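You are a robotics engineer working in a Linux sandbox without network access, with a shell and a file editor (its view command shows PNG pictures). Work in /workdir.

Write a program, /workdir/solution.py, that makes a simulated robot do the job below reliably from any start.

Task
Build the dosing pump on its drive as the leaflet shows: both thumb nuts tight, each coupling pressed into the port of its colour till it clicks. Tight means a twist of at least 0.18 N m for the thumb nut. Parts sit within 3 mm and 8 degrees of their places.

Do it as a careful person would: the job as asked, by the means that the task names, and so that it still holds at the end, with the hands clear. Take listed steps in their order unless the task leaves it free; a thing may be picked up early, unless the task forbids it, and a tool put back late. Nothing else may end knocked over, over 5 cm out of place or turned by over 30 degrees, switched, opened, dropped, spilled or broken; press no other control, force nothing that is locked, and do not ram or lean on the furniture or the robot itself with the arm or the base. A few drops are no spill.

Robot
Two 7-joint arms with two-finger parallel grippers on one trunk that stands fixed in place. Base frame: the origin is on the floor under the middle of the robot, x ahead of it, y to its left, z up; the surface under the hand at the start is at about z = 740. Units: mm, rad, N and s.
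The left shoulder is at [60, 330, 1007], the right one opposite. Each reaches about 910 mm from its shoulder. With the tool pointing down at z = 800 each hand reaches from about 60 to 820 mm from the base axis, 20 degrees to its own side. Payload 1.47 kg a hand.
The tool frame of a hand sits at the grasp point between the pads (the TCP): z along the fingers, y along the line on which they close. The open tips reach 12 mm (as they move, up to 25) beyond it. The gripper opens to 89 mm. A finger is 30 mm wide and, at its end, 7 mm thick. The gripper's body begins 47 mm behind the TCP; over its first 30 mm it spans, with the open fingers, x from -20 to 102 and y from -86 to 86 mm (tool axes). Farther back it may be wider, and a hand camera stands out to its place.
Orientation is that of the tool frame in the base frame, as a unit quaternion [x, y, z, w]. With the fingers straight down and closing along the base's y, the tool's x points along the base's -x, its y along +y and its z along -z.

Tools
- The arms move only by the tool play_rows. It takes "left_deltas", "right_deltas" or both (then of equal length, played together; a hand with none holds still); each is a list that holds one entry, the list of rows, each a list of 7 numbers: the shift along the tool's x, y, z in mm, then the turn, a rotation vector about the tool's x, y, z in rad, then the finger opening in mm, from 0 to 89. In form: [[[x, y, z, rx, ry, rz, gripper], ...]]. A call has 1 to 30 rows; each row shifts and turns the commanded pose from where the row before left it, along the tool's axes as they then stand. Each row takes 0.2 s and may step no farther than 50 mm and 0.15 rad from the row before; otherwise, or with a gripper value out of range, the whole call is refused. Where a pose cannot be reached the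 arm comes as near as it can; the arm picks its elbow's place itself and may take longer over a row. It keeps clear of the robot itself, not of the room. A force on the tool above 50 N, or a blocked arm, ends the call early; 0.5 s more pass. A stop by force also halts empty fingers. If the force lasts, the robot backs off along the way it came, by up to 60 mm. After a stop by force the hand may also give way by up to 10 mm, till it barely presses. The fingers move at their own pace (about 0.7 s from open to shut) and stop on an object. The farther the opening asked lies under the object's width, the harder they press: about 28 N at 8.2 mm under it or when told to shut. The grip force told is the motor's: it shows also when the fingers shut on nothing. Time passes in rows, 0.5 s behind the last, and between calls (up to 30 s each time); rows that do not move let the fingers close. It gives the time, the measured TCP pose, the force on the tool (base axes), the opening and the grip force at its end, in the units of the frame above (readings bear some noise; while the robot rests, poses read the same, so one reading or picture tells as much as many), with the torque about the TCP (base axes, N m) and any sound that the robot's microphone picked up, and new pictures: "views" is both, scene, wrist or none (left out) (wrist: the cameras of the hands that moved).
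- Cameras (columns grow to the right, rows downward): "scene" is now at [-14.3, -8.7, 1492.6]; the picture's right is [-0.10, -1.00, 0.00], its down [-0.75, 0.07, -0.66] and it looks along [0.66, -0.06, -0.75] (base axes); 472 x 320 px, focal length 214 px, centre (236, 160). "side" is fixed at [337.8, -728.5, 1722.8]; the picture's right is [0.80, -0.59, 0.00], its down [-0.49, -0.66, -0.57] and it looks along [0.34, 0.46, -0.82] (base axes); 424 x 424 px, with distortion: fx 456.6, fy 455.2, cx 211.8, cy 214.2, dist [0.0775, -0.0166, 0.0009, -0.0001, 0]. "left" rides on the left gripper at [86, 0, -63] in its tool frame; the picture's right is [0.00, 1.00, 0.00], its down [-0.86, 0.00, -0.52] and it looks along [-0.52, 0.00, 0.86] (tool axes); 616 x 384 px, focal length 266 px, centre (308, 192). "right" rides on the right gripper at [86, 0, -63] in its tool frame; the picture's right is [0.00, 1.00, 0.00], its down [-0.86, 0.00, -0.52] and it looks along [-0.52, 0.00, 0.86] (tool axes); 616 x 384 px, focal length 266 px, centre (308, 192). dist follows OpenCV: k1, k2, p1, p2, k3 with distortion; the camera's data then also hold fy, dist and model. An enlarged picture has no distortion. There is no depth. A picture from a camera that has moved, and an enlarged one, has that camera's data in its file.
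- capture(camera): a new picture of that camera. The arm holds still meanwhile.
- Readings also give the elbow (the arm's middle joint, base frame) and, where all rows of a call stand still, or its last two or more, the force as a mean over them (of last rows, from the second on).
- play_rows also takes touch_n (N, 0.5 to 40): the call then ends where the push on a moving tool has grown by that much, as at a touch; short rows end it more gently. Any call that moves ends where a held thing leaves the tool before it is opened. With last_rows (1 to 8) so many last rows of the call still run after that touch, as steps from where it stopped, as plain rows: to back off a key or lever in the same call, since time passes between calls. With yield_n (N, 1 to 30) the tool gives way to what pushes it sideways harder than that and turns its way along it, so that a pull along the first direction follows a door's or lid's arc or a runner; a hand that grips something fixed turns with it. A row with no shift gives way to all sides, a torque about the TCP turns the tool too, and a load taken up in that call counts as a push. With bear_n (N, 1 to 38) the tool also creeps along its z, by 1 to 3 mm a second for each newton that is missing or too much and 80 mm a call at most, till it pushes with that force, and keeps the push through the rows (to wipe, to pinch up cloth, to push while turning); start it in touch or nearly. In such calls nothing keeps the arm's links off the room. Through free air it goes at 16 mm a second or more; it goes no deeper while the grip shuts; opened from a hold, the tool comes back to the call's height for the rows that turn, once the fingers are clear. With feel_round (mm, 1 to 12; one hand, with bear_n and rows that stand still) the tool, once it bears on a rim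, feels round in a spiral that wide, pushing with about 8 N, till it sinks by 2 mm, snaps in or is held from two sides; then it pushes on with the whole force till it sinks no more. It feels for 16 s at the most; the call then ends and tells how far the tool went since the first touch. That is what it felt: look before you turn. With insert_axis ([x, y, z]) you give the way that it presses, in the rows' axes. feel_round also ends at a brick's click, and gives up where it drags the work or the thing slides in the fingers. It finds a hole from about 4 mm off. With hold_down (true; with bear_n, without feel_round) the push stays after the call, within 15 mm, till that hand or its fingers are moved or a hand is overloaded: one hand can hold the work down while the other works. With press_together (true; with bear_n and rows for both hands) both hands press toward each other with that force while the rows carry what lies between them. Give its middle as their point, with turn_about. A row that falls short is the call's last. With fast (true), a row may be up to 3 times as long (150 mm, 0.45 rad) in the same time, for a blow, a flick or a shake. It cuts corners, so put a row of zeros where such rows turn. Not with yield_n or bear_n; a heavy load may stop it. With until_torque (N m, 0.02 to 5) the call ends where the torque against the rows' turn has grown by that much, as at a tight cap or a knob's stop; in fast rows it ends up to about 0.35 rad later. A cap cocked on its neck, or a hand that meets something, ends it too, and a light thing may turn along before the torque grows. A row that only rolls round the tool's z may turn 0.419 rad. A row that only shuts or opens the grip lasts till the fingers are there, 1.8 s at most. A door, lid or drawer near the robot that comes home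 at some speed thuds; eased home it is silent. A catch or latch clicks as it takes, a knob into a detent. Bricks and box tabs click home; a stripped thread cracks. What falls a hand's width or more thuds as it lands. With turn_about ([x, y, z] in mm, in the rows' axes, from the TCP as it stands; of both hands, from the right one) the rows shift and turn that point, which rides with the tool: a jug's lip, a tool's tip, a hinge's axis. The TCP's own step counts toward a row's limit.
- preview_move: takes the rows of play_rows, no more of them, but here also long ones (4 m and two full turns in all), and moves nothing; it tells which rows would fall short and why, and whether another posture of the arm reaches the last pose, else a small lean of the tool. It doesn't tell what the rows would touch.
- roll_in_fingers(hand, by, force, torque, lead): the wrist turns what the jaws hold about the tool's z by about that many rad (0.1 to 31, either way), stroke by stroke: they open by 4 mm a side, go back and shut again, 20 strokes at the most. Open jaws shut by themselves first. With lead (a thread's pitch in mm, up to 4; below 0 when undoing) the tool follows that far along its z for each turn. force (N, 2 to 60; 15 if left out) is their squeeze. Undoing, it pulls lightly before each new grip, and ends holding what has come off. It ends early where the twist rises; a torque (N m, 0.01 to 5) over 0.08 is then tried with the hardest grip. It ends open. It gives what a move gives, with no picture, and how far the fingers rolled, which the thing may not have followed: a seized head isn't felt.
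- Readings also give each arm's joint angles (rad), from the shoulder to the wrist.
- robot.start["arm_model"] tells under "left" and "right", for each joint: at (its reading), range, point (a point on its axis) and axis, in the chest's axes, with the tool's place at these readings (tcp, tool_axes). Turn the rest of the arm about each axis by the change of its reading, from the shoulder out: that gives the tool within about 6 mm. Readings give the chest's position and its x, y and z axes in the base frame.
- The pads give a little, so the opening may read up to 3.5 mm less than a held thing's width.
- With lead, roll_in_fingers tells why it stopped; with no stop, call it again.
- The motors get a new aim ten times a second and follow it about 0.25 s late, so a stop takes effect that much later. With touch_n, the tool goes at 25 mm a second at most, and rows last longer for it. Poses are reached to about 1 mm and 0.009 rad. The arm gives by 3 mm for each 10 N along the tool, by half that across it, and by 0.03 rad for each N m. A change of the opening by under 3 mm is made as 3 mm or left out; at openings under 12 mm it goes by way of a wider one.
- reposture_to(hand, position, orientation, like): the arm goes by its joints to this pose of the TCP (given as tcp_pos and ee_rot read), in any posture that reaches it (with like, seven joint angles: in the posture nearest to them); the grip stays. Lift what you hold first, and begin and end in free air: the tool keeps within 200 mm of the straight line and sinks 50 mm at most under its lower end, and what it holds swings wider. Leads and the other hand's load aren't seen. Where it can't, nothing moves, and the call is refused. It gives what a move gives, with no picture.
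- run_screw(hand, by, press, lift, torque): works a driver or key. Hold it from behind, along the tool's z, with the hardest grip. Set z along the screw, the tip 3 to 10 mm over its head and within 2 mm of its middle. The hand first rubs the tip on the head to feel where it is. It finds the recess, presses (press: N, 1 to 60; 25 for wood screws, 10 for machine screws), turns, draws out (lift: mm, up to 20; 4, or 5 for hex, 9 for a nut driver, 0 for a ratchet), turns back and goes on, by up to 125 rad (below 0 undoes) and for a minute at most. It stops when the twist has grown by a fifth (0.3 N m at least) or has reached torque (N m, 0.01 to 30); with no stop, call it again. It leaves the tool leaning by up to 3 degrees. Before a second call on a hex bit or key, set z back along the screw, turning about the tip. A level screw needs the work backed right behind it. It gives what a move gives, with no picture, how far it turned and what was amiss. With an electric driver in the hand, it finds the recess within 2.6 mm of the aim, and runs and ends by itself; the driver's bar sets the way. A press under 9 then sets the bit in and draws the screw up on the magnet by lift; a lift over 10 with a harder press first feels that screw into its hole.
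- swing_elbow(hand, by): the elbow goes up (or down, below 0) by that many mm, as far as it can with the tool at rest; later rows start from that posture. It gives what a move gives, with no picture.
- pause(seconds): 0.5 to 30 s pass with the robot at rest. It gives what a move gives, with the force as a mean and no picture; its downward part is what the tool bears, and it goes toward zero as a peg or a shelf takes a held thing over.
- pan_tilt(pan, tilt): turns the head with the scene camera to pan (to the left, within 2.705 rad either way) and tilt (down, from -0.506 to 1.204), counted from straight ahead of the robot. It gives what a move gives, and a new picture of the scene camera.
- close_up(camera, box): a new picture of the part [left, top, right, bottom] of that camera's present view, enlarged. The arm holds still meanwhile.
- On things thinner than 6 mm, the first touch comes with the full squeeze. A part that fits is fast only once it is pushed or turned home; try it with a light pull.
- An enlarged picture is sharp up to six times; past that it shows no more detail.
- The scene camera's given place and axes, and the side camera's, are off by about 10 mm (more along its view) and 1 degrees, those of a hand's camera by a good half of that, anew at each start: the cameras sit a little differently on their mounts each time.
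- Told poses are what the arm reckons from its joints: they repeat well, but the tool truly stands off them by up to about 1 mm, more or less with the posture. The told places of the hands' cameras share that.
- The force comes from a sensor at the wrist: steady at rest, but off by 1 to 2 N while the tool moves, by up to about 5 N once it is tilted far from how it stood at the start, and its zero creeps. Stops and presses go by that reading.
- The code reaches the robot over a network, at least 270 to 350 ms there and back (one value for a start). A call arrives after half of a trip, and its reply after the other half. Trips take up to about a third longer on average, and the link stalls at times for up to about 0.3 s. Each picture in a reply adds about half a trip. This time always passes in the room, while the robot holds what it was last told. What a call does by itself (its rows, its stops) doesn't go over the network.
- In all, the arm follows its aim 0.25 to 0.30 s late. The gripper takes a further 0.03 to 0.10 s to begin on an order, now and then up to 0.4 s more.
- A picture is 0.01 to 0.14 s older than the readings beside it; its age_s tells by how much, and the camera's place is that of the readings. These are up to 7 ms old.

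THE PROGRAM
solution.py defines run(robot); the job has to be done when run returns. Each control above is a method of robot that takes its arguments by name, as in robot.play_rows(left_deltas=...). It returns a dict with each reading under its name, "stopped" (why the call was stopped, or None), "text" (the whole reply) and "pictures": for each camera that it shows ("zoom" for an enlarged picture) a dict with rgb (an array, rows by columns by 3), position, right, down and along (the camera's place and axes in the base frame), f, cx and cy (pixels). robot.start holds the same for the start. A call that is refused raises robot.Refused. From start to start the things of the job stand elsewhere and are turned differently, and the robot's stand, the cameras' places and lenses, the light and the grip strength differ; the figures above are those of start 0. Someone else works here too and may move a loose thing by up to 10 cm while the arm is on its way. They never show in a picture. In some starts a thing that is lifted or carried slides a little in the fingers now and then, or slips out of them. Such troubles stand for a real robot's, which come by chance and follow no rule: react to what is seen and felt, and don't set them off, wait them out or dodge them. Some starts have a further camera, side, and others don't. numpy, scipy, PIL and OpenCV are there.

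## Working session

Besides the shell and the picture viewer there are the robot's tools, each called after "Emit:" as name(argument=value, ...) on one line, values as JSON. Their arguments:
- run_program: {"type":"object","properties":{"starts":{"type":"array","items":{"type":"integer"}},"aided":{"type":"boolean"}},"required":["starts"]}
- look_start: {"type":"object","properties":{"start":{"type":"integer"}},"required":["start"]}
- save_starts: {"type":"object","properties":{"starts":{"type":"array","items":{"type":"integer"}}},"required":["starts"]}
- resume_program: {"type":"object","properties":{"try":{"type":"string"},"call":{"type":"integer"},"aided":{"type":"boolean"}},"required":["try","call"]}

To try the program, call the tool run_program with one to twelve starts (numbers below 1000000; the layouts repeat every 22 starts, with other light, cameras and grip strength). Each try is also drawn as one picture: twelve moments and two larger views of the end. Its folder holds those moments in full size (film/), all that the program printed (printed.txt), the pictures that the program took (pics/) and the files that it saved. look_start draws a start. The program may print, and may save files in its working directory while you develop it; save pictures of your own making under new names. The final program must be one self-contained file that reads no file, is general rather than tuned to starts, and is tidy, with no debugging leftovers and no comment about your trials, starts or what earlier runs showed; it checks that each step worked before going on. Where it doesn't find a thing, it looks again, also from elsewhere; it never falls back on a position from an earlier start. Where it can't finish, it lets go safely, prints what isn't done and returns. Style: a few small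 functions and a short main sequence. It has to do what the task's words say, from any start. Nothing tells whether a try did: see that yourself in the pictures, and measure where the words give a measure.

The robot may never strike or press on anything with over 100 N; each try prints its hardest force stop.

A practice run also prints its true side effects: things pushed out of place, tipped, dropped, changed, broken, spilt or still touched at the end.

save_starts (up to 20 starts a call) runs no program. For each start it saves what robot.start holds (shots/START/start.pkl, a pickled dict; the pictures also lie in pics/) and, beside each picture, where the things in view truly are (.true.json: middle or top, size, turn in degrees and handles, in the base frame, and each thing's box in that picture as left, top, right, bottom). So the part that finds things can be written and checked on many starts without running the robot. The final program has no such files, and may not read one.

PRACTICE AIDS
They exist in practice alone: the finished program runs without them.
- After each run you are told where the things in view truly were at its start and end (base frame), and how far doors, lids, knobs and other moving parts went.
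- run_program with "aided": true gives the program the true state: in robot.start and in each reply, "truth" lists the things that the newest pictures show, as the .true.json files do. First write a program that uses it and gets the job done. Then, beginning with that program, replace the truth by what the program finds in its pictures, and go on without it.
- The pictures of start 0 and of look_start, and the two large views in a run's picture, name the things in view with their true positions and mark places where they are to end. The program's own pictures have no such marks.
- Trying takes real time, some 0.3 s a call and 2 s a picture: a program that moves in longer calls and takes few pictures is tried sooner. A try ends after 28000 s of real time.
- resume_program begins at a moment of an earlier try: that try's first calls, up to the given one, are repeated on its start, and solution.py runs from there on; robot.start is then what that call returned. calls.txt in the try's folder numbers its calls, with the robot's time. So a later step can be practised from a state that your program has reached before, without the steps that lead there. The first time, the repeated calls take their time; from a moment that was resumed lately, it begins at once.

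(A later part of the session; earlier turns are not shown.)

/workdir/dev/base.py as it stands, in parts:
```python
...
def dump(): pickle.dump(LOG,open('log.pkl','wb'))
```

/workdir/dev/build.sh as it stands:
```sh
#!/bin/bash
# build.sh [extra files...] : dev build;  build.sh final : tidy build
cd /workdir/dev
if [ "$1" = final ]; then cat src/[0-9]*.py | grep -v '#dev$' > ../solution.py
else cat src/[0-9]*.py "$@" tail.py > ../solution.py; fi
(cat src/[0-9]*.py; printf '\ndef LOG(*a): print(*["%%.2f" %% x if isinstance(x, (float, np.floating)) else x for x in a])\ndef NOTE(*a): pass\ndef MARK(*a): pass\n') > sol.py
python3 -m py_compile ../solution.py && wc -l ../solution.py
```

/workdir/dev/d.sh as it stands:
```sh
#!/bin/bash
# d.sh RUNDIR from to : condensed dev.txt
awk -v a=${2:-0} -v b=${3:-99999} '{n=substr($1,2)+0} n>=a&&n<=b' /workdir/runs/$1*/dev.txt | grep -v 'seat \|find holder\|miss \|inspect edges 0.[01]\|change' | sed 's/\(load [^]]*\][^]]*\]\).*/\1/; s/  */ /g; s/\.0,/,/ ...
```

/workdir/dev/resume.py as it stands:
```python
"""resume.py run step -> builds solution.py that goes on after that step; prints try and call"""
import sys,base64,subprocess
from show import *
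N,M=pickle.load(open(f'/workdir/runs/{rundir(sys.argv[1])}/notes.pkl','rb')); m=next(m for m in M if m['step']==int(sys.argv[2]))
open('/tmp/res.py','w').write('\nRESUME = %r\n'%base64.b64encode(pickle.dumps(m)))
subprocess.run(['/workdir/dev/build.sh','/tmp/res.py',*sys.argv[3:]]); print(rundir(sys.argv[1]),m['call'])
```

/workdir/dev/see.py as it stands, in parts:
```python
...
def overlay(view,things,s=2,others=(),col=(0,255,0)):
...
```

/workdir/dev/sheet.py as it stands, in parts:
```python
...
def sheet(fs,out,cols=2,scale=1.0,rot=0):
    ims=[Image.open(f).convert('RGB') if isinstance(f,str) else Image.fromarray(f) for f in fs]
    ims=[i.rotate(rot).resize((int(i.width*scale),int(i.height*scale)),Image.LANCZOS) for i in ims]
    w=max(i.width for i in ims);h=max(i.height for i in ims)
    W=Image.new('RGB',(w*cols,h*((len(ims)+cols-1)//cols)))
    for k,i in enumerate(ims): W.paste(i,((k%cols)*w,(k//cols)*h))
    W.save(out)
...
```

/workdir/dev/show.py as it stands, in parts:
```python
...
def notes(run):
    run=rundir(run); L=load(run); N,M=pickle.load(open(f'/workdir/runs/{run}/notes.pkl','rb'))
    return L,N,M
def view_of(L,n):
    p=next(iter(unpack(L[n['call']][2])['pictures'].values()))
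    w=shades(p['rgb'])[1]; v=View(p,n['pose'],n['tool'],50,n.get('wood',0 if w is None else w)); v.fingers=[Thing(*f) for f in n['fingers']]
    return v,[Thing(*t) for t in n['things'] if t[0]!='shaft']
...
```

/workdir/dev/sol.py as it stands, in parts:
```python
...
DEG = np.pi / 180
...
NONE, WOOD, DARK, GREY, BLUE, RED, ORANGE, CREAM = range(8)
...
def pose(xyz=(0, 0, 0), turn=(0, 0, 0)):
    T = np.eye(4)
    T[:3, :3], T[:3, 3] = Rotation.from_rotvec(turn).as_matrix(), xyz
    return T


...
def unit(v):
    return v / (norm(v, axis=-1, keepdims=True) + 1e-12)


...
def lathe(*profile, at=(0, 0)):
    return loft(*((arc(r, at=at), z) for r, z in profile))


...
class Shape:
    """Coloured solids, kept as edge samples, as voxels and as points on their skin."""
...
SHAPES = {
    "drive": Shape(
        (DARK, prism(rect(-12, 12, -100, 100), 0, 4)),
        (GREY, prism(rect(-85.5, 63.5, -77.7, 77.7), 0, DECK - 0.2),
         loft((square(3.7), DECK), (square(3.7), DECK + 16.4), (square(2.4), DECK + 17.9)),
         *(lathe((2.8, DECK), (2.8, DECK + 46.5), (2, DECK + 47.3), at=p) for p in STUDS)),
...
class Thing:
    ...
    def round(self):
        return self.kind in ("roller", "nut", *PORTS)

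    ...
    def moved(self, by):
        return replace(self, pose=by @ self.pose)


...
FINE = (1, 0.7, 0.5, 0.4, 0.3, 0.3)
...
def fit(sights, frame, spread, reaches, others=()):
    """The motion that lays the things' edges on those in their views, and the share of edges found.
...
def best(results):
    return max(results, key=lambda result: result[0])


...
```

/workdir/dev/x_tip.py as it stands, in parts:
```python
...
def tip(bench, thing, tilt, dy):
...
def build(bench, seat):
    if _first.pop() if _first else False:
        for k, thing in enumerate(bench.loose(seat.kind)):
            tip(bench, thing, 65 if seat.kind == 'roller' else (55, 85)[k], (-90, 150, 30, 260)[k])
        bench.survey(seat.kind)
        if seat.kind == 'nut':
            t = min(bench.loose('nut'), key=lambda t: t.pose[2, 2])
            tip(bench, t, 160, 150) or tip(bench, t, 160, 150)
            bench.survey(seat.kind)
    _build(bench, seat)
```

```bash
cd /workdir; W=130 dev/d.sh 045 | grep -v ' find \| load ' | head -70
```

```text
[0] TIP 2.39
[3] seen 1.4 [703.0 -56.8 747. ] [-0.8 0.3 0.2]
[5] grip 25.6 25.7 [0. 0.1 0.2]
[10] TIP 7.82
[14] seen 1.5 [436.7 72.3 747.3 ] [-1.1 0.1 -0.0]
[16] grip 25.2 25.7 [0.1 0.2 0.1]
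[44] TIP 5.16
[48] seen 1.5 [438.0 -2.3 751.7] [-3.7 4.7 0.0]
[48] TIP 5.70
[55] seen 1.5 [440.7 -7.0 752.3] [ 2.3 -4.2 -0.1]
[78] nut [ 427.8 -248.2 746.8] left cost 1.1 width 25.7 lean 10.0 direct
[82] seen 1.5 [ 427.0 -248.0 747.0] [-0.8 0.1 0.1]
[84] grip 25.2 25.7 [-0.1 -0.3 0.5]
[91] lower 14.9 left 3.0 [-0.4 -0.3 0.8] True
[91] seated 6.10
[95] inspect edges 0.5 colours 0.9 height 5.74
[101] lower 25 left -0.4 [0.1 0.1 0.1] False
[102] roll [ 610.2 -101.4 856.2] [-0.1 -0.2 0. ] ['t: 801.7', 'fingers rolled: 18.675', 'strokes: 7']
[103] roll [ 610.1 -101.5 854. ] [ 0.1 -0.3 0.3] ['t: 862.8', 'fingers rolled: 16.057', 'strokes: 6']
[104] roll [ 610.1 -101.2 853.6] [ 0.1 -0.3 0.1] ['t: 888.1', 'fingers rolled: 2.409', 'strokes: 3', 'stopped: the twist at the wr
[107] inspect edges 0.5 colours 0.9 height -0.48
[107] nut [442. -7.3 751.6] right cost 1.9 width 25.7 lean 0.0 direct
[110] seen 1.4 [440.5 -6.6 751.7] [-1.4 0.7 0.1 ]
[112] grip 25.6 25.7 [ 0.2 -0.3 0.6]
[126] lower 14.9 left 10.2 [0.1 0.2 0.6] True
[126] seated 13.31
[127] feel 5.4 [ 2.3 0.6 10.3] ['t: 945.7', "right joints allow a turn about the tool's z of: [2.269, -4.538]", 'the right tool we
[135] inspect edges 0.6 colours 0.9 height 4.80
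[138] lower 25 left -0.4 [ 0. -0.1 0.4] False
[139] roll [ 609.8 -218.1 858.4] [-0.2 -0.3 0.4] ['t: 1034.7', 'fingers rolled: 19.024', 'strokes: 7']
[140] roll [ 608.9 -218.4 857.2] [ 0.1 -0.3 0.3] ['t: 1096.1', 'fingers rolled: 9.547', 'strokes: 7']
[141] roll [ 609.6 -218. 853.7] [ 0.2 -0.2 0. ] ['t: 1142.3', 'fingers rolled: 8.168', 'strokes: 5', 'stopped: the twist at the wr
[144] inspect edges 0.5 colours 1.0 height -0.71
```

```bash
cd /workdir/dev; python3 - <<'E'
s=open('x_tip.py').read()
s=s.replace("tip(bench, t, 160, 150) or tip(bench, t, 160, 150)","any(tip(bench, t, 160, 150) for _ in range(5))")
open('x_tip.py','w').write(s)
E
grep -n ' find nut' ../runs/045_start24/dev.txt | cut -c1-250 | head; python3 resume.py 32_24 8 x_tip.py
```

```text
3:[3]   find nut [(1.47, [704.0, -57.0, 749.0], 1), (1.26, [702.0, -57.0, 751.0], 1), (1.1, [702.0, -57.0, 749.0], -1), (1.03, [701.0, -57.0, 752.0], 0)]
8:[14]   find nut [(1.48, [436.0, 72.0, 748.0], 1), (1.32, [435.0, 71.0, 751.0], 1), (1.25, [440.0, 72.0, 749.0], -1), (1.21, [437.0, 72.0, 752.0], 0)]
14:[43]   find nut [(1.42, [428.0, -248.0, 747.0], 1), (1.3, [428.0, -247.0, 751.0], 1), (1.22, [442.0, -7.0, 752.0], 0), (1.21, [427.0, -248.0, 750.0], -1), (1.18, [428.0, -248.0, 752.0], 0), (1.15, [440.0, -5.0, 751.0], 1), (1.04, [440.0, -5.0, 748
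17:[48]   find nut [(1.47, [438.0, -3.0, 753.0], 0), (1.4, [439.0, -4.0, 748.0], 1), (1.33, [438.0, -4.0, 751.0], 1), (1.26, [437.0, -1.0, 749.0], -1)]
20:[55]   find nut [(1.48, [441.0, -7.0, 752.0], 0), (1.27, [440.0, -6.0, 748.0], 1), (1.23, [441.0, -4.0, 751.0], 1), (1.2, [443.0, -10.0, 748.0], -1)]
24:[77]   find nut [(1.49, [428.0, -248.0, 747.0], 1), (1.24, [442.0, -7.0, 752.0], 0), (1.23, [428.0, -248.0, 750.0], -1), (1.21, [428.0, -247.0, 751.0], 1), (1.16, [431.0, -250.0, 752.0], 0), (1.13, [440.0, -5.0, 751.0], 1), (1.06, [440.0, -4.0, 74
27:[82]   find nut [(1.53, [427.0, -249.0, 748.0], 1), (1.28, [429.0, -248.0, 751.0], 1), (1.2, [426.0, -247.0, 749.0], -1), (1.18, [426.0, -247.0, 753.0], 0)]
46:[110]   find nut [(1.41, [441.0, -7.0, 752.0], 0), (1.31, [439.0, -4.0, 748.0], 1), (1.3, [441.0, -4.0, 751.0], 1), (1.22, [437.0, -1.0, 749.0], -1)]
1564 ../solution.py
032_start24 175
```

Emit:
resume_program(try="032_start24", call=175)

```text
start 24: the program ran to its end; ended at 1270 s after 204 calls; force stops 0; side effects: none; picture: runs/046_start24/film.png
truly, at the start (base frame, mm): pump rotor middle [576.0, 47.0, 753.0], turned 179.0 degrees; pump roller middle [564.0, 147.0, 748.0], turned 25.0 degrees; pump roller middle [479.0, -50.0, 748.0], turned 80.0 degrees; pump roller middle [652.0, 0.0, 748.0], turned -41.0 degrees; pump roller middle [566.0, 110.0, 748.0], turned 93.0 degrees; rotor plate middle [506.0, 263.0, 750.0], turned 176.0 degrees; pump housing middle [530.0, -366.0, 753.0], turned -23.0 degrees; tube cassette middle [513.0, -543.0, 752.0], turned -80.0 degrees; pump cover middle [818.0, -450.0, 750.0], turned -179.0 degrees; thumb nut middle [437.0, 72.0, 749.0], turned -135.0 degrees; thumb nut middle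 [703.0, -57.0, 749.0], turned -95.0 degrees; inlet coupling middle [716.0, -234.0, 748.0], turned -26.0 degrees; outlet coupling middle [764.0, 178.0, 748.0], turned 116.0 degrees; coupling holder middle [720.0, 120.0, 751.0], turned -90.0 degrees
truly, at the end (base frame, mm): pump rotor middle [610.0, -160.0, 808.0], turned 177.0 degrees; pump roller middle [625.0, -176.0, 807.0], turned -69.0 degrees; pump roller middle [627.0, -145.0, 807.0], turned 92.0 degrees; pump roller middle [593.0, -175.0, 807.0], turned 72.0 degrees; pump roller middle [595.0, -143.0, 807.0], turned -2.0 degrees; rotor plate middle [611.0, -159.0, 826.0], turned 177.0 degrees; pump housing middle [615.0, -159.0, 808.0], turned -90.0 degrees; tube cassette middle [595.0, -159.0, 807.0], turned -90.0 degrees; pump cover middle [616.0, -159.0, 832.0], turned -90.0 degrees; thumb nut middle [610.0, -218.0, 835.0], turned -29.0 degrees; thumb nut middle [610.0, -102.0, 835.0], turned -109.0 degrees; inlet coupling middle [716.0, -234.0, 748.0], turned -26.0 degrees; outlet coupling middle [764.0, 178.0, 748.0], turned 116.0 degrees
nut, try 1: cannot make out how the nut sits in the fingers
calls 205 cpu 89
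```

```bash
cd /workdir; W=150 dev/d.sh 046 44 | grep -v ' roll ' | head -70
```

```text
[44] TIP 5.16
[48] seen 1.5 [436.0 -3.7 751.6] [-4.1 4.6 0.0]
[48] find nut [(1.48, [437, -4, 753], 0), (1.43, [437, -6, 748], 1), (1.3, [436, -7, 751], 1), (1.26, [435, -2, 749], -1)]
[48] TIP 5.72
[55] seen 1.5 [439.4 -8.5 752.4 ] [ 2.9 -4.2 -0.1]
[55] find nut [(1.52, [439, -9, 752], 0), (1.26, [439, -7, 748], 1), (1.23, [442, -11, 749], -1), (1.23, [438, -8, 751], 1)]
[55] TIP 5.16
[62] seen 1.5 [436.4 -4.1 752.3] [-2.9 4.3 -0.0]
[62] find nut [(1.47, [437, -4, 753], 0), (1.44, [437, -6, 748], 1), (1.31, [436, -5, 751], 1), (1.27, [435, -2, 749], -1)]
[62] TIP 5.72
[69] seen 1.5 [439.3 -8.3 752.2] [ 2.8 -4.1 -0.0]
[69] find nut [(1.46, [439, -8, 752], 0), (1.25, [438, -7, 748], 1), (1.2, [441, -11, 749], -1), (1.2, [437, -8, 751], 1)]
[69] TIP 5.16
[76] seen 1.5 [436.0 -4.1 752.1] [-3.2 4.2 -0.0]
[76] find nut [(1.48, [436, -4, 753], 0), (1.45, [437, -6, 748], 1), (1.32, [439, -5, 751], 1), (1.26, [435, -2, 749], -1)]
[95] find inlet coupling [(1.39, [717, -234, 747], 0)]
[95] find outlet coupling [(1.32, [765, 178, 748], 0)]
[95] find nut [(1.48, [433, -240, 747], 1), (1.27, [433, -240, 750], -1), (1.23, [433, -242, 750], 1), (1.21, [440, -8, 751], 0), (1.15, [433, -241, 7
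[96] nut [ 433.2 -240.3 746.5] left cost 1.1 width 25.7 lean 10.0 direct
[100] seen 1.5 [ 432.3 -239.6 746.7] [-0.9 0.7 0.1]
[100] find nut [(1.51, [433, -240, 748], 1), (1.29, [434, -240, 751], 1), (1.2, [432, -239, 749], -1), (1.15, [435, -243, 753], 0)]
[102] grip 25.6 25.7 [ 0.1 -0.4 0.7]
[104] load 0.5 [ 0.5 0.4 -0.1] [-0.1 1.8 -0.0]
[107] load 0.5 [ 1.0 -0.4 -0.0] [0. 0.3 0. ]
[109] lower 15.0 left 9.5 [-0.1 -0.6 0.3] True
[109] seated 12.54
[110] feel 5.5 [ 0.2 -1.7 1.2] ['t: 764.6', "left joints allow a turn about the tool's z of: [3.316, -3.316]", 'the left tool went since the first tou
[112] load 0.5 [0. 0.0 0.2] [-0.1 1.1 -0. ]
[116] inspect edges 0.5 colours 0.9 height 5.68
[122] lower 25 left 0.2 [0.1 0. 0.4] False
[128] inspect edges 0.5 colours 0.9 height -0.60
[128] nut [440.2 -8.2 751.4] right cost 1.8 width 25.7 lean 0.0 direct
[131] seen 1.4 [438.9 -7.9 751.4] [-1.3 0.2 -0.0]
[131] find nut [(1.38, [439, -8, 752], 0), (1.35, [437, -5, 748], 1), (1.3, [436, -5, 751], 1), (1.26, [435, -3, 749], -1)]
[133] grip 25.2 25.7 [-0.3 -0.2 0.9]
[135] load 0.2 [-0.2 -0.1 -0.4 ] [ 0.0 2.0 -0. ]
[138] load 0.2 [0.6 0.2 0.2] [-0.2 -0.1 0. ]
[138] TROUBLE cannot make out how the nut sits in the fingers
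[141] lower 15 left 2.9 [0. 0.1 0.6] True
[170] find inlet coupling [(1.42, [717, -234, 747], 0)]
[170] find outlet coupling [(1.3, [765, 178, 748], 0)]
[170] find nut [(1.22, [439, -8, 751], 0), (1.12, [438, -6, 750], 1), (1.07, [436, -5, 748], 1), (0.96, [436, -4, 748], -1), (0.64, [650, -230, 752], 
[171] nut [438.5 -7.7 751.5 ] right cost 1.8 width 25.7 lean 0.0 direct
[175] seen 1.4 [437.4 -7.3 751.4] [-1.0 0.4 -0.0]
[175] find nut [(1.4, [435, -4, 753], 0), (1.32, [436, -5, 748], 1), (1.29, [434, -5, 751], 1), (1.24, [434, -2, 749], -1)]
[177] grip 25.2 25.7 [ 0. -0.4 0.5]
[179] load 0.3 [-0.8 0.0 -0.7 ] [-0.1 -1.3 0. ]
[182] load 0.2 [0.1 0.0 0.3] [-0.3 -4.3 0.0]
[185] load 0.3 [ 0.1 -0.1 0.1] [ 0.0 -0.2 0. ]
[187] lower 15.0 left 4.3 [1.1 0.9 1.4] True
[187] seated 7.44
[193] inspect edges 0.6 colours 0.9 height 5.42
[196] lower 25 left -0.3 [-0.1 -0.3 0.4] False
[202] inspect edges 0.5 colours 1.0 height -0.67
```

```bash
cd /workdir; OMP_NUM_THREADS=1 python3 dev/show.py 46_24 47,54,130,135,137,174 3 0.7
```

```text
6
```

View /tmp/s.png

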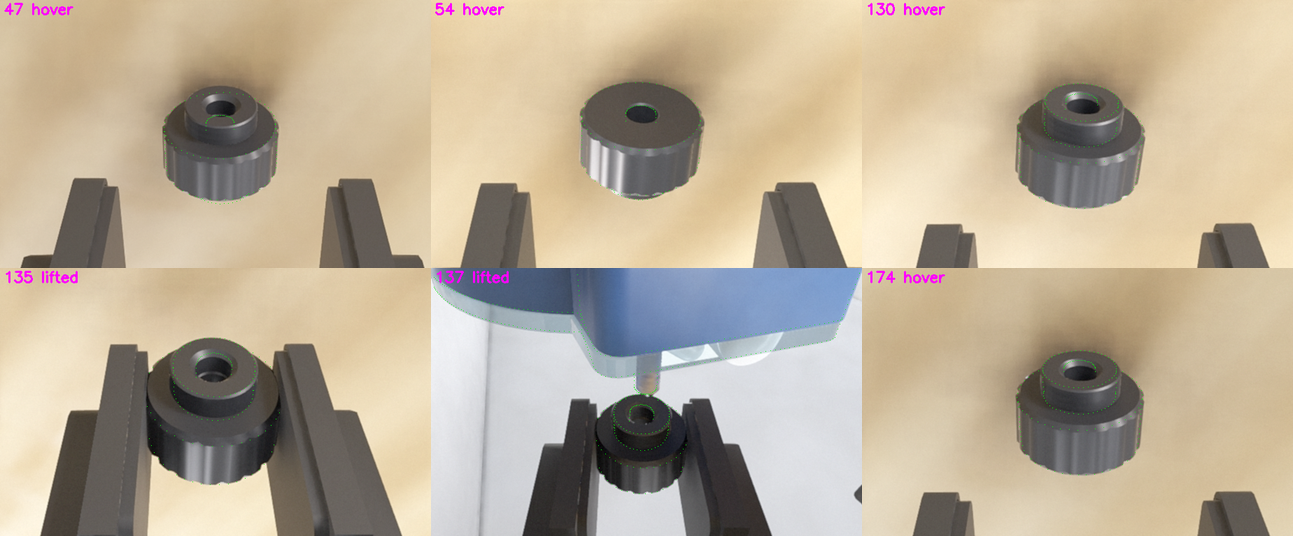

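```bash
cd /workdir; cat dev/show.py; cat dev/t_lying.py | head -40; grep -c slipped runs/0[23]*/printed.txt | grep -v ':0'; ls runs/*/log.pkl | wc -l
```

```text
"""show.py run sel [cols] [scale]: overlays of noted views; sel = call numbers / tags, comma separated, or a-b"""
import sys; sys.path.insert(0,'/workdir/dev')
from off import *
from sol import *
def rundir(r):
    r=str(r)
    if '_' not in r: r=f'{int(r):03d}_*'
    else: a,b=r.split('_'); r=f'{int(a):03d}_start{b.replace("start","")}'
    return sorted(glob.glob(f'/workdir/runs/{r}'))[0].split('/')[-1]
def notes(run):
    run=rundir(run); L=load(run); N,M=pickle.load(open(f'/workdir/runs/{run}/notes.pkl','rb'))
    return L,N,M
def view_of(L,n):
    p=next(iter(unpack(L[n['call']][2])['pictures'].values()))
    w=shades(p['rgb'])[1]; v=View(p,n['pose'],n['tool'],50,n.get('wood',0 if w is None else w)); v.fingers=[Thing(*f) for f in n['fingers']]
    return v,[Thing(*t) for t in n['things'] if t[0]!='shaft']
def chosen(sel,n):
    for s in sel.split(','):
        if s==n['tag'] or s==str(n['call']): return True
        if '-' in s and int(s.split('-')[0])<=n['call']<=int(s.split('-')[1]): return True
if __name__=='__main__':
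    L,N,M=notes(sys.argv[1]); ims=[]
    s=float(sys.argv[4]) if len(sys.argv)>4 else 1
    for n in N:
        if chosen(sys.argv[2],n):
            v,things=view_of(L,n)
            im=overlay(v,[t for t in things if norm(t.middle-v.eye)<450 or n['tag']=='survey'],max(1,int(s)),gamma=0.75)
            cv2.putText(im,f"{n['call']} {n['tag']}",(5,20),0,.7,(255,0,255),2); ims.append(im)
    sheet(ims,'/tmp/s.png',int(sys.argv[3]) if len(sys.argv)>3 else 3,min(s,1)); print(len(ims))
import sys,time; sys.path.insert(0,'/workdir/dev')
from off import *
from sol import *
class R:
    class Refused(Exception): pass
    def __init__(s,n): s.start=pickle.load(open(f'/workdir/shots/{n}/start.pkl','rb'))
def state(run,n,call):
    N,M=pickle.load(open(f'/workdir/runs/{run}/notes.pkl','rb'))
    b=Bench(R(n)); nn=[x for x in N if x['call']==call][-1]; b.things=[Thing(*t) for t in nn['things']]
    return b
if __name__=='__main__':
  for call in (164,177,190,200,210,250,290,328):
    b=state('039_start25',25,call); t=b.loose('roller')[0]; seat=leaflet()[4]
    maps=relief(b.others(t),TABLE,MARGINS); stops=np.array(clearings(b,t,resting('roller')[0]))
    print(call,t.middle,'axis',np.arctan2(t.pose[1,2],t.pose[0,2])/DEG)
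    for arm,(w,held,costs) in product(b.arms,grips(t)):
        picks=costs+pose_costs(arm,t.pose@held,w+PICK_GAP,maps,45)
        for drop in (0,3,6):
            pl=pose_costs(arm,raised(stops,drop)[:,None]@held,w+RELEASE_GAP,maps,20).min(0)
            ok=np.isfinite(pl)
            if ok.any(): print('   ',arm.name,w,'drop',drop,'grips',len(held),'pickable',np.isfinite(picks).sum(),'placeable',ok.sum(),[(round(norm(lean_of(t.pose@held[j]))/DEG),round(float(picks[j]),1),round(float(pl[j]),1)) for j in np.flatnonzero(ok)[np.argsort((picks+pl)[ok])][:4]])
runs/029_start20/printed.txt:1
runs/032_start20/printed.txt:1
runs/032_start21/printed.txt:2
runs/035_start22/printed.txt:1
runs/039_start25/printed.txt:3
61
```

```bash
cd /workdir; cat > dev/t_nutpose.py <<'E'
import sys; sys.path.insert(0,'/workdir/dev')
from show import *
import os
D=[]
for r in sorted(glob.glob('/workdir/runs/0[234]*/log.pkl')):
    run=r.split('/')[-2]
    try: L,N,M=notes(run)
    except Exception as e: continue
    for i,n in enumerate(N):
        if n['tag']=='hover' and n['things'][0][0] in('nut','roller') and n['call'] is not None:
            try: v,things=view_of(L,n)
            except Exception: continue
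            if v.f>300: D.append((run,n['call'],v,things))
pickle.dump(D,open('/tmp/hovers.pkl','wb'))
print(len(D),[(r[:3],c,t[0].kind[0],round(t[0].pose[2,2],1)) for r,c,v,t in D if t[0].pose[2,2]<.95])
E
OMP_NUM_THREADS=1 python3 dev/t_nutpose.py; OMP_NUM_THREADS=1 python3 dev/show.py 46_24 135,179 2 2
```

```text
16 [('045', 47, 'n', np.float64(-0.0)), ('045', 54, 'n', np.float64(-0.0)), ('045', 109, 'n', np.float64(-0.0)), ('046', 47, 'n', np.float64(-0.0)), ('046', 54, 'n', np.float64(-0.0)), ('046', 61, 'n', np.float64(-0.0)), ('046', 68, 'n', np.float64(-0.0)), ('046', 75, 'n', np.float64(-0.0)), ('046', 130, 'n', np.float64(0.0)), ('046', 174, 'n', np.float64(0.0))]
2
```

View /tmp/s.png

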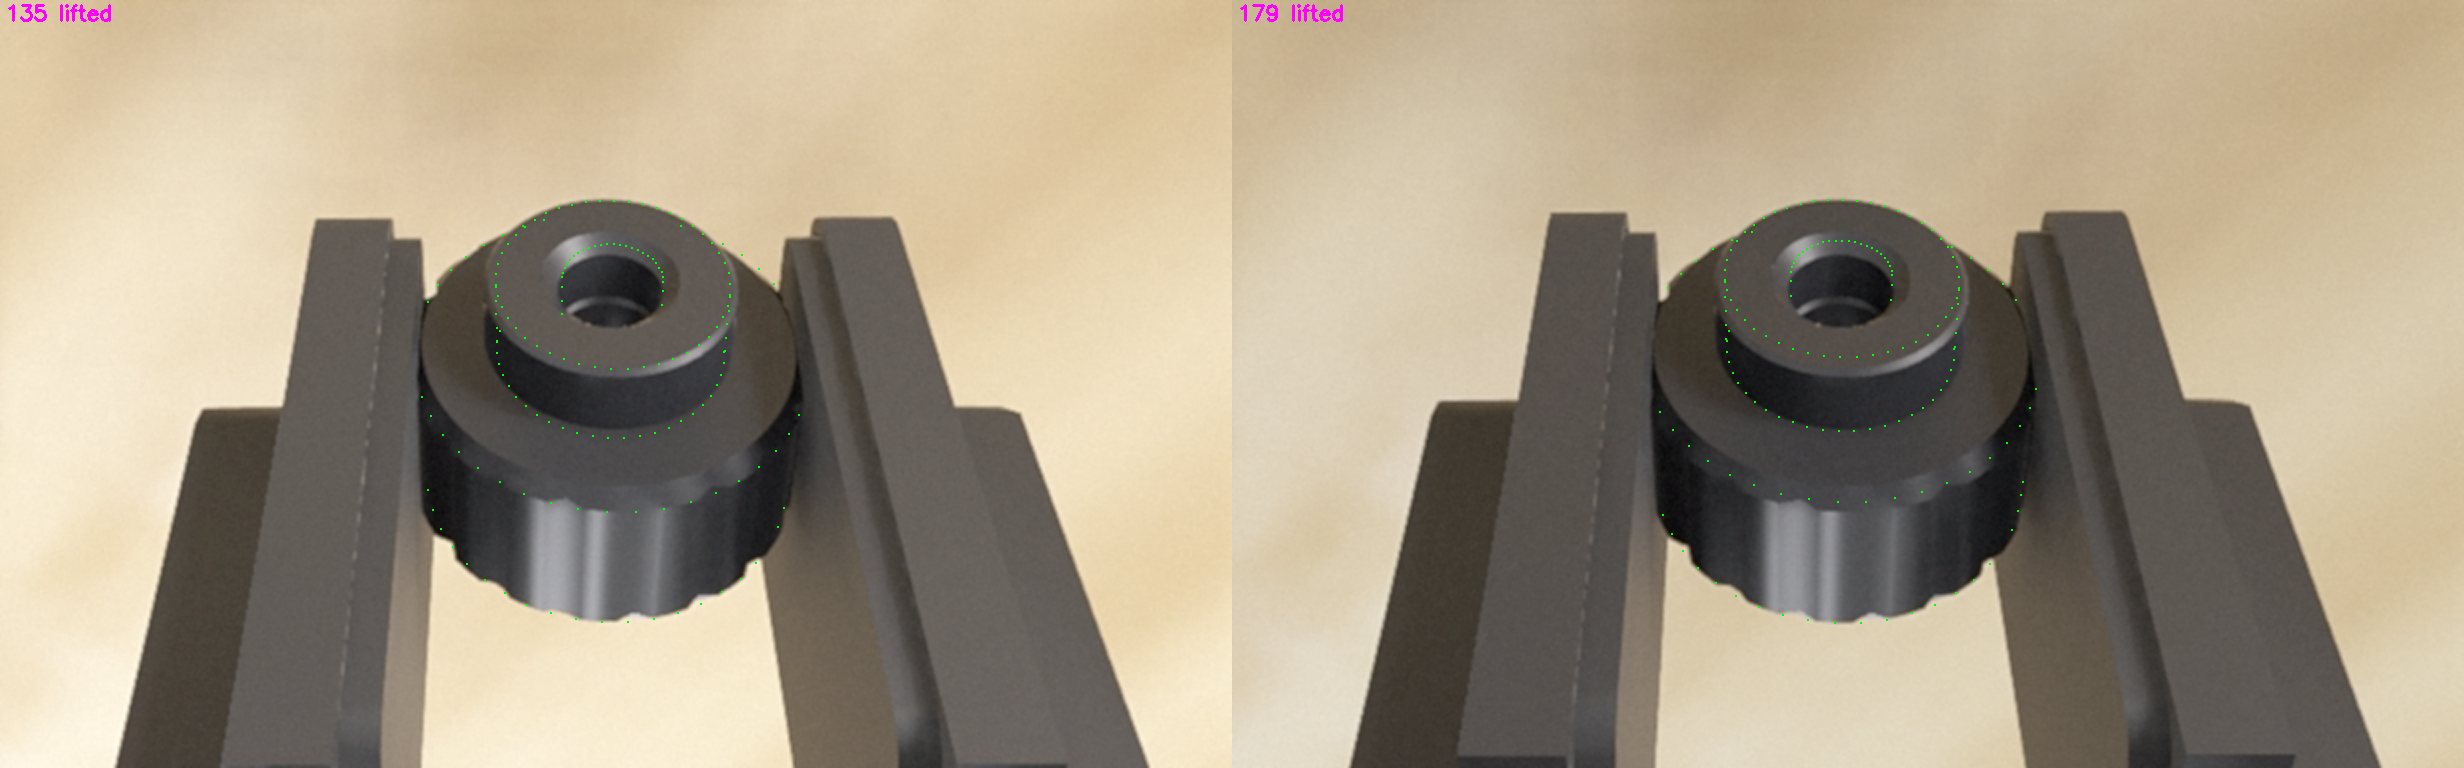

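```bash
cd /workdir; cat > dev/m_nut.py <<'E'
import sys; sys.path.insert(0,'/workdir/dev')
from show import *
import sol
L,N,M=notes('46_24')
S=[]
for n in N:
    if n['call'] in (135,179,130,174,54,68,104,99) and n['tag'] in('hover','lifted'):
        v,things=view_of(L,n); t=things[0] if n['tag']=='hover' else things[-1]; S.append([v,t])
def mk(p):
    rc,c,zs,rs,zk,rk,zt,rt,rh,zh=p
    return Shape((DARK, lathe((rc-c, 0),(rc,c), (rc, zs), (rs, zs),(rk,zk),(rk,zt),(rt, 17))), (NONE,lathe((3.15,17),(3.15,zh),(rh,0))))
def ev(p,upd=False):
    sol.SHAPES['nut']=mk(p); out=[]
    for s in S:
        m,f=fit([(s[0],s[1])],s[1].pose@pose((0,0,9)),(1,1,1,.05,.05,1e-3),(1,.7,.5,.4,.3,.3) if upd else (.4,.3,.3),[])
        if upd: s[1]=s[1].moved(m)
        out.append(f)
    return np.array(out)
p=np.array([7.8,.4,5,11.7,6,12.65,16,11.7,4.1,1]); print(ev(p,True))
for it in range(3):
    for i in range(len(p)):
        c=[(ev(p+np.eye(len(p))[i]*d).mean(),d) for d in np.array([0,-.3,-.15,.15,.3])/(1+(it>1)) if p[i]+d>.1]
        p[i]+=max(c)[1]
    print(p,ev(p,True))
sheet([overlay(v,[t],1,gamma=.75)[60:330,150:470] for v,t in S],'/tmp/s.png',4,1)
E
OMP_NUM_THREADS=1 python3 dev/m_nut.py
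```

```text
[0.49 0.47 0.26 0.4  0.41 0.49 0.45 0.49]
[ 7.8   0.4   5.   11.7   6.   12.8  15.85 11.85  4.25  1.  ] [0.57 0.57 0.45 0.54 0.5  0.47 0.5  0.46]
[ 7.8   0.4   4.85 11.85  6.   12.8  15.85 11.85  4.25  1.  ] [0.56 0.56 0.46 0.55 0.5  0.5  0.5  0.49]
[ 7.88  0.4   4.92 11.85  6.   12.8  15.85 11.85  4.25  1.  ] [0.57 0.56 0.47 0.55 0.52 0.53 0.53 0.52]
```

View /tmp/s.png

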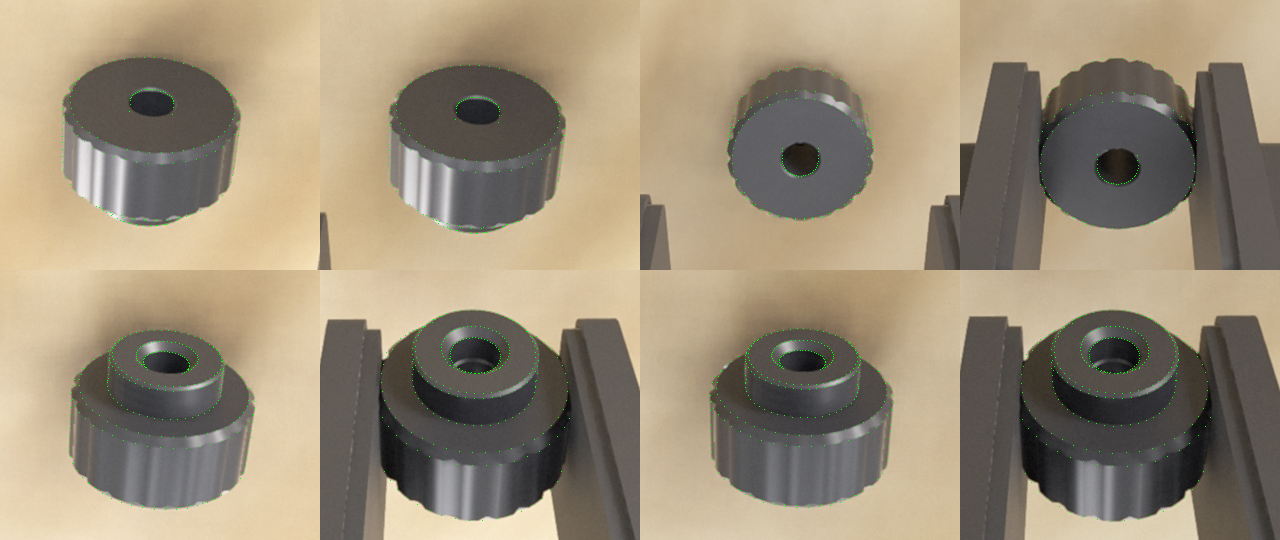

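```bash
cd /workdir; cat dev/nuts.py; OMP_NUM_THREADS=1 python3 dev/nuts.py 27 nut | tail -50
```

```text
import sys,glob,re; sys.path.insert(0,'/workdir/dev')
from show import *
K=sys.argv[2] if len(sys.argv)>2 else 'nut'
for d in sorted(glob.glob('/workdir/runs/0*_start*')):
    r=d.split('/')[-1]
    if r<'%03d'%int(sys.argv[1]): continue
    try: T=open(d+'/dev.txt').read().split('\n')
    except: continue
    try: L=load(r)
    except: L=None
    kind=None;o=''
    for l in T:
        m=re.search(r'\] (\S+( coupling)?) \[.* (left|right) cost (\S+) width (\S+) lean (\S+) (\S+)',l)
        if m:
            if o: print(o)
            kind=m[1]; arm=m[3]; o=f'{r[1:3]}_{r[9:]} {arm[0]} lean {m[6][:-3]:2s}' if K in kind else ''; done=False
        if not kind or K not in kind or done: continue
        m=re.search(r' load (\S+) \[(.*?)\] \[(.*?)\]',l)
        if m: v=m[2].split(); o+=f' L({float(v[0]):.1f} {float(v[2]):.1f} {float(m[3].split()[1]):.0f})'
        m=re.search(r'seat drive (\S+)',l)
        if m and 'seated' not in o and ' s' not in o: o+=f' S{m[1]}'
        m=re.search(r'\[(\d+)\]   miss \[(.*?)\]',l)
        if m: c0=int(m[1]); miss=np.array(m[2].split(),float)
        m=re.search(r'\[(\d+)\]   (seated|pushed|feel) (\S+)',l)
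        if m:
            o+=f' {m[2][0]}{float(m[3]):.1f}'
            if L:
                a,b=L[c0][2],L[int(m[1])][2]; Rm=Rotation.from_quat(a[arm+'_ee_rot']).as_matrix(); dv=np.subtract(b[arm+'_tcp_pos'],a[arm+'_tcp_pos'])-miss; dv[2]=0
                o+='[%.1f %.1f]'%tuple((Rm.T@dv)[:2])
        if 'inspect' in l or 'TROUBLE' in l: done=True
    if o: print(o)
28_16 r lean 0  L(-0.8 0.6 2) L(1.4 -0.5 -1) S0.34 s6.4[0.3 -0.9]
28_16 l lean 15 L(0.2 1.4 3) L(1.1 -1.6 0) S0.44 s13.2[0.2 0.1] f5.7[-1.4 -0.3]
29_13 r lean 0  L(-1.1 1.9 3) L(0.8 -0.0 0) S0.41 s15.0[1.6 -0.2] f7.5[0.9 0.4]
29_13 l lean 30 L(-0.3 -1.1 0) L(0.3 1.2 2) S0.39 s12.4[0.6 -0.6] f5.2[-0.3 -0.4]
29_17 l lean 0  L(-0.8 1.0 2) L(1.6 -1.5 -1) S0.44 s13.3 f5.2
29_17 r lean 0  L(-0.1 0.4 2) L(1.4 -0.5 -1) S0.34 s13.5 f5.7
29_18 l lean 0  L(-0.5 0.6 2) L(1.0 -0.6 -0) S0.38 s6.0[-0.5 -0.3]
29_18 r lean 0  L(0.0 0.2 2) L(0.4 0.4 0) S0.33 s7.2[-0.1 -0.2]
29_3 l lean 0  L(-0.8 1.2 2) L(0.4 -0.5 0) S0.41 s7.0
29_3 l lean 10 L(0.0 0.1 3) L(0.8 -0.3 -0) S0.43 s7.1
31_19 l lean 0  L(-1.3 0.8 2) L(1.2 -0.6 -0) S0.37 s5.3[-0.2 -0.1]
31_19 l lean 25 L(0.4 -2.9 0) L(0.2 0.9 1) S0.48 s3.3[-0.3 0.6]
32_20 l lean 0  L(-0.9 1.2 2) L(0.4 -0.1 1) S0.42 s7.5
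32_20 l lean 15 L(0.1 0.8 3) L(1.5 -1.4 -0) S0.43 s13.1 f5.0
32_21 r lean 0  L(-1.3 1.0 2) L(0.2 0.3 0) S0.35 s5.7
32_21 l lean 30 L(0.2 -1.5 1) L(0.2 1.0 1) S0.32 s5.1
32_22 r lean 0  L(0.7 -1.0 0) L(-0.7 1.2 1) S0.43 s13.3 f6.0
32_22 r lean 10 L(0.5 0.2 1) L(-0.4 0.7 1) S0.46 s5.5
32_24 r lean 0  L(-0.2 0.6 2) L(0.7 -0.1 -0) S0.37 s12.8[-0.2 -0.0] f5.9[-1.2 0.1]
32_24 r lean 10 L(-0.2 1.7 3) L(0.8 -1.0 -0) S0.40 s4.9[-0.4 -0.1]
32_26 l lean 0  L(-1.2 1.2 2) L(-0.0 -0.4 0) S0.32 s6.2[0.7 -0.1]
32_26 l lean 10 L(-0.8 1.4 3) L(0.7 -1.4 -0) S0.33 s5.8[-0.3 0.6]
39_25 l lean 0  L(-0.9 2.0 3) L(-0.1 0.0 1) S0.38 s11.1 p7.7
39_25 l lean 10 L(0.1 0.9 3) L(0.4 -0.6 0) S0.38 s9.2 p6.7
43_24 r lean 0  L(0.4 -0.1 2) L(1.5 -0.8 -1) S0.35 s13.8[0.6 -0.4] p13.4[1.8 -0.3] f8.1[4.3 -0.1]
43_24 l lean 10
43_24 r lean 0  L(-2.3 -4.2 1) L(0.0 0.3 1) s13.6[-0.0 0.2] p13.4[-0.0 0.0] f-2.7[-0.4 4.5]
43_24 l lean 10
43_24 l lean 10 L(0.3 -0.1 3) L(1.2 -0.7 -0) S0.49 s6.3[0.2 0.2]
44_24 l lean 10
44_24 r lean 15 L(-1.1 2.6 -2) L(0.3 -0.2 -0) S0.44 s17.1[-1.2 0.4] f9.6[-0.7 -0.1] p9.5[-0.8 -0.1] L(1.3 -5.1 -4)
44_24 l lean 25 L(0.4 -1.0 -2)
44_24 r lean 10
44_24 l lean 20
44_24 l lean 10 L(5.7 -1.6 -5) L(-7.0 -3.8 12)
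45_24 l lean 10 L(-0.5 1.1 3) L(1.1 -1.2 -1) S0.47 s6.1[-0.1 1.0]
45_24 r lean 0  L(-0.4 -0.5 1) L(0.1 -0.2 -6) L(0.3 1.2 7) L(0.2 -1.4 -7) s13.3[-0.1 -0.2] f5.4[-0.1 1.4] L(-3.4 -2.0 -2)
46_24 l lean 10 L(0.5 -0.2 2) L(1.0 -0.1 0) S0.47 s12.5[-0.4 0.2] f5.5[-1.0 0.6] L(0.0 0.2 1)
46_24 r lean 0  L(-0.2 -0.4 2) L(0.6 0.2 -0)
46_24 r lean 0  L(-0.9 -0.7 -1) L(0.2 0.4 -4) L(0.1 0.2 -0) s7.4[-0.1 -0.1]
```

```bash
cd /workdir; cat > dev/m_nut2.py <<'E'
import sys; sys.path.insert(0,'/workdir/dev')
from show import *
import sol
old=sol.SHAPES['nut']
new=Shape((DARK, lathe((7.5, 0),(7.9,.4), (7.9, 5), (11.85, 5),(12.8,6),(12.8,15.9),(11.85, 17))), (NONE,lathe((3.15,17),(3.15,1),(4.25,0))))
for r in sorted(glob.glob('/workdir/runs/0[234]*/log.pkl')):
    run=r.split('/')[-2]
    if run<'028': continue
    L,N,M=notes(run)
    for n in N:
        if n['tag']=='lifted' and n['things'][-1][0]=='nut' and n['things'][-1][1][2,2]>.95 and n['tool'][2,2]<-.7:
            v,things=view_of(L,n); t=things[-1]; held=inv(v.tool)@t.pose
            frame=v.tool@pose((0,0,12),(0,np.arctan2(held[0,2],held[2,2]),0)); o=f"{run[:3]}_{run[9:]} {n['call']:3d} "
            for sh in old,new:
                sol.SHAPES['nut']=sh; sight=unit(t.middle-v.eye); res=[]
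                for d in (-2,0,2):
                    s=t.moved(pose(sight*d))
                    for _ in range(2):
                        m,f=fit([(v,s)],frame,(2,.7,2,.02,.06,1e-3),FINE,things[:-1]); s=s.moved(m)
                    res.append((f,s))
                f,s=best(res); xh=unit(v.tool[:3,0]*(1,1,0))
                o+=f'| f {f:.2f} dx {(s.pose-t.pose)[:3,3]@xh:5.2f} dz {(s.pose-t.pose)[2,3]:5.2f} tilt {np.arcsin(s.pose[:3,2]@xh)/DEG:5.1f} '
            print(o)
E
OMP_NUM_THREADS=1 python3 dev/m_nut2.py
```

```text
028_16 184 | f 0.51 dx -0.29 dz -0.24 tilt  -1.9 | f 0.45 dx -0.99 dz -0.27 tilt   0.6 
028_16 210 | f 0.54 dx  0.06 dz  0.07 tilt  -3.2 | f 0.60 dx -0.37 dz  0.76 tilt  -0.1 
029_13 222 | f 0.52 dx  0.05 dz  0.04 tilt  -2.7 | f 0.60 dx -0.90 dz -0.16 tilt   0.0 
029_13 249 | f 0.52 dx  0.66 dz  0.80 tilt  -1.6 | f 0.63 dx  1.00 dz  3.75 tilt   1.0 
029_18 239 | f 0.48 dx  0.59 dz  0.47 tilt  -2.2 | f 0.56 dx -0.20 dz  0.45 tilt   0.8 
029_18 266 | f 0.52 dx  0.10 dz  0.07 tilt  -2.2 | f 0.61 dx -0.41 dz  0.13 tilt  -0.1 
031_19 202 | f 0.53 dx  0.06 dz  0.05 tilt  -2.0 | f 0.56 dx -0.55 dz  0.09 tilt   0.4 
031_19 226 | f 0.51 dx -0.04 dz -0.05 tilt  -0.2 | f 0.61 dx  1.32 dz  3.63 tilt   0.5 
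032_24 181 | f 0.56 dx -0.30 dz -0.23 tilt  -1.9 | f 0.49 dx -0.76 dz -0.13 tilt   0.2 
032_24 206 | f 0.40 dx -0.16 dz -0.25 tilt  -3.0 | f 0.47 dx -1.09 dz -0.26 tilt   0.8 
032_26 252 | f 0.53 dx  0.03 dz  0.02 tilt  -2.2 | f 0.54 dx -0.76 dz -0.05 tilt   0.4 
032_26 276 | f 0.52 dx  0.05 dz  0.06 tilt  -3.1 | f 0.62 dx -0.73 dz  0.14 tilt   0.3 
043_24   9 | f 0.44 dx  0.26 dz  0.11 tilt  -1.2 | f 0.56 dx -0.38 dz -0.01 tilt  -0.2 
043_24  39 | f 0.50 dx -0.00 dz -0.01 tilt  -2.0 | f 0.53 dx -0.35 dz  0.16 tilt  -0.1 
043_24  41 | f 0.48 dx  1.16 dz  0.68 tilt   0.5 | f 0.46 dx  1.18 dz  1.17 tilt   2.5 
043_24 190 | f 0.51 dx -0.24 dz -0.28 tilt  -3.1 | f 0.57 dx -0.99 dz -0.19 tilt   0.2 
043_24 192 | f 0.53 dx  0.50 dz  0.53 tilt   0.3 | f 0.52 dx -0.36 dz  0.55 tilt   3.7 
044_24   6 | f 0.44 dx  0.04 dz  0.06 tilt  -2.1 | f 0.47 dx -0.39 dz  0.38 tilt   0.1 
044_24  16 | f 0.54 dx  0.04 dz  0.02 tilt  -1.3 | f 0.61 dx -0.52 dz -0.05 tilt   0.0 
044_24  85 | f 0.43 dx  0.07 dz  0.03 tilt  -0.1 | f 0.53 dx  0.05 dz -1.50 tilt  -2.7 
044_24  92 | f 0.53 dx  0.26 dz  2.04 tilt   3.5 | f 0.42 dx  0.83 dz  3.47 tilt   4.0 
044_24 147 | f 0.27 dx -0.36 dz  0.53 tilt -10.1 | f 0.24 dx  0.54 dz  2.20 tilt -12.7 
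045_24   7 | f 0.46 dx  0.24 dz  0.21 tilt  -2.4 | f 0.50 dx -0.15 dz  0.68 tilt   0.1 
045_24  18 | f 0.54 dx  0.06 dz  0.03 tilt  -1.1 | f 0.62 dx -0.56 dz -0.07 tilt   0.3 
045_24  86 | f 0.55 dx  0.15 dz  0.15 tilt  -3.1 | f 0.59 dx -0.67 dz  0.13 tilt   0.1 
045_24  88 | f 0.52 dx  0.94 dz  0.95 tilt  -0.7 | f 0.50 dx  0.06 dz  0.93 tilt   2.7 
046_24   7 | f 0.45 dx  0.13 dz  0.11 tilt  -2.5 | f 0.51 dx -0.32 dz  0.52 tilt   0.1 
046_24  18 | f 0.54 dx  0.08 dz  0.04 tilt  -1.4 | f 0.62 dx -0.58 dz -0.08 tilt   0.1 
046_24 104 | f 0.51 dx  0.61 dz  0.65 tilt  -2.2 | f 0.55 dx  0.95 dz  1.82 tilt   0.0 
046_24 106 | f 0.49 dx  1.53 dz  1.60 tilt  -1.6 | f 0.51 dx  0.68 dz  1.58 tilt   1.8 
046_24 112 | f 0.49 dx  0.62 dz  0.60 tilt  -2.3 | f 0.52 dx  0.81 dz  1.57 tilt   0.0 
```

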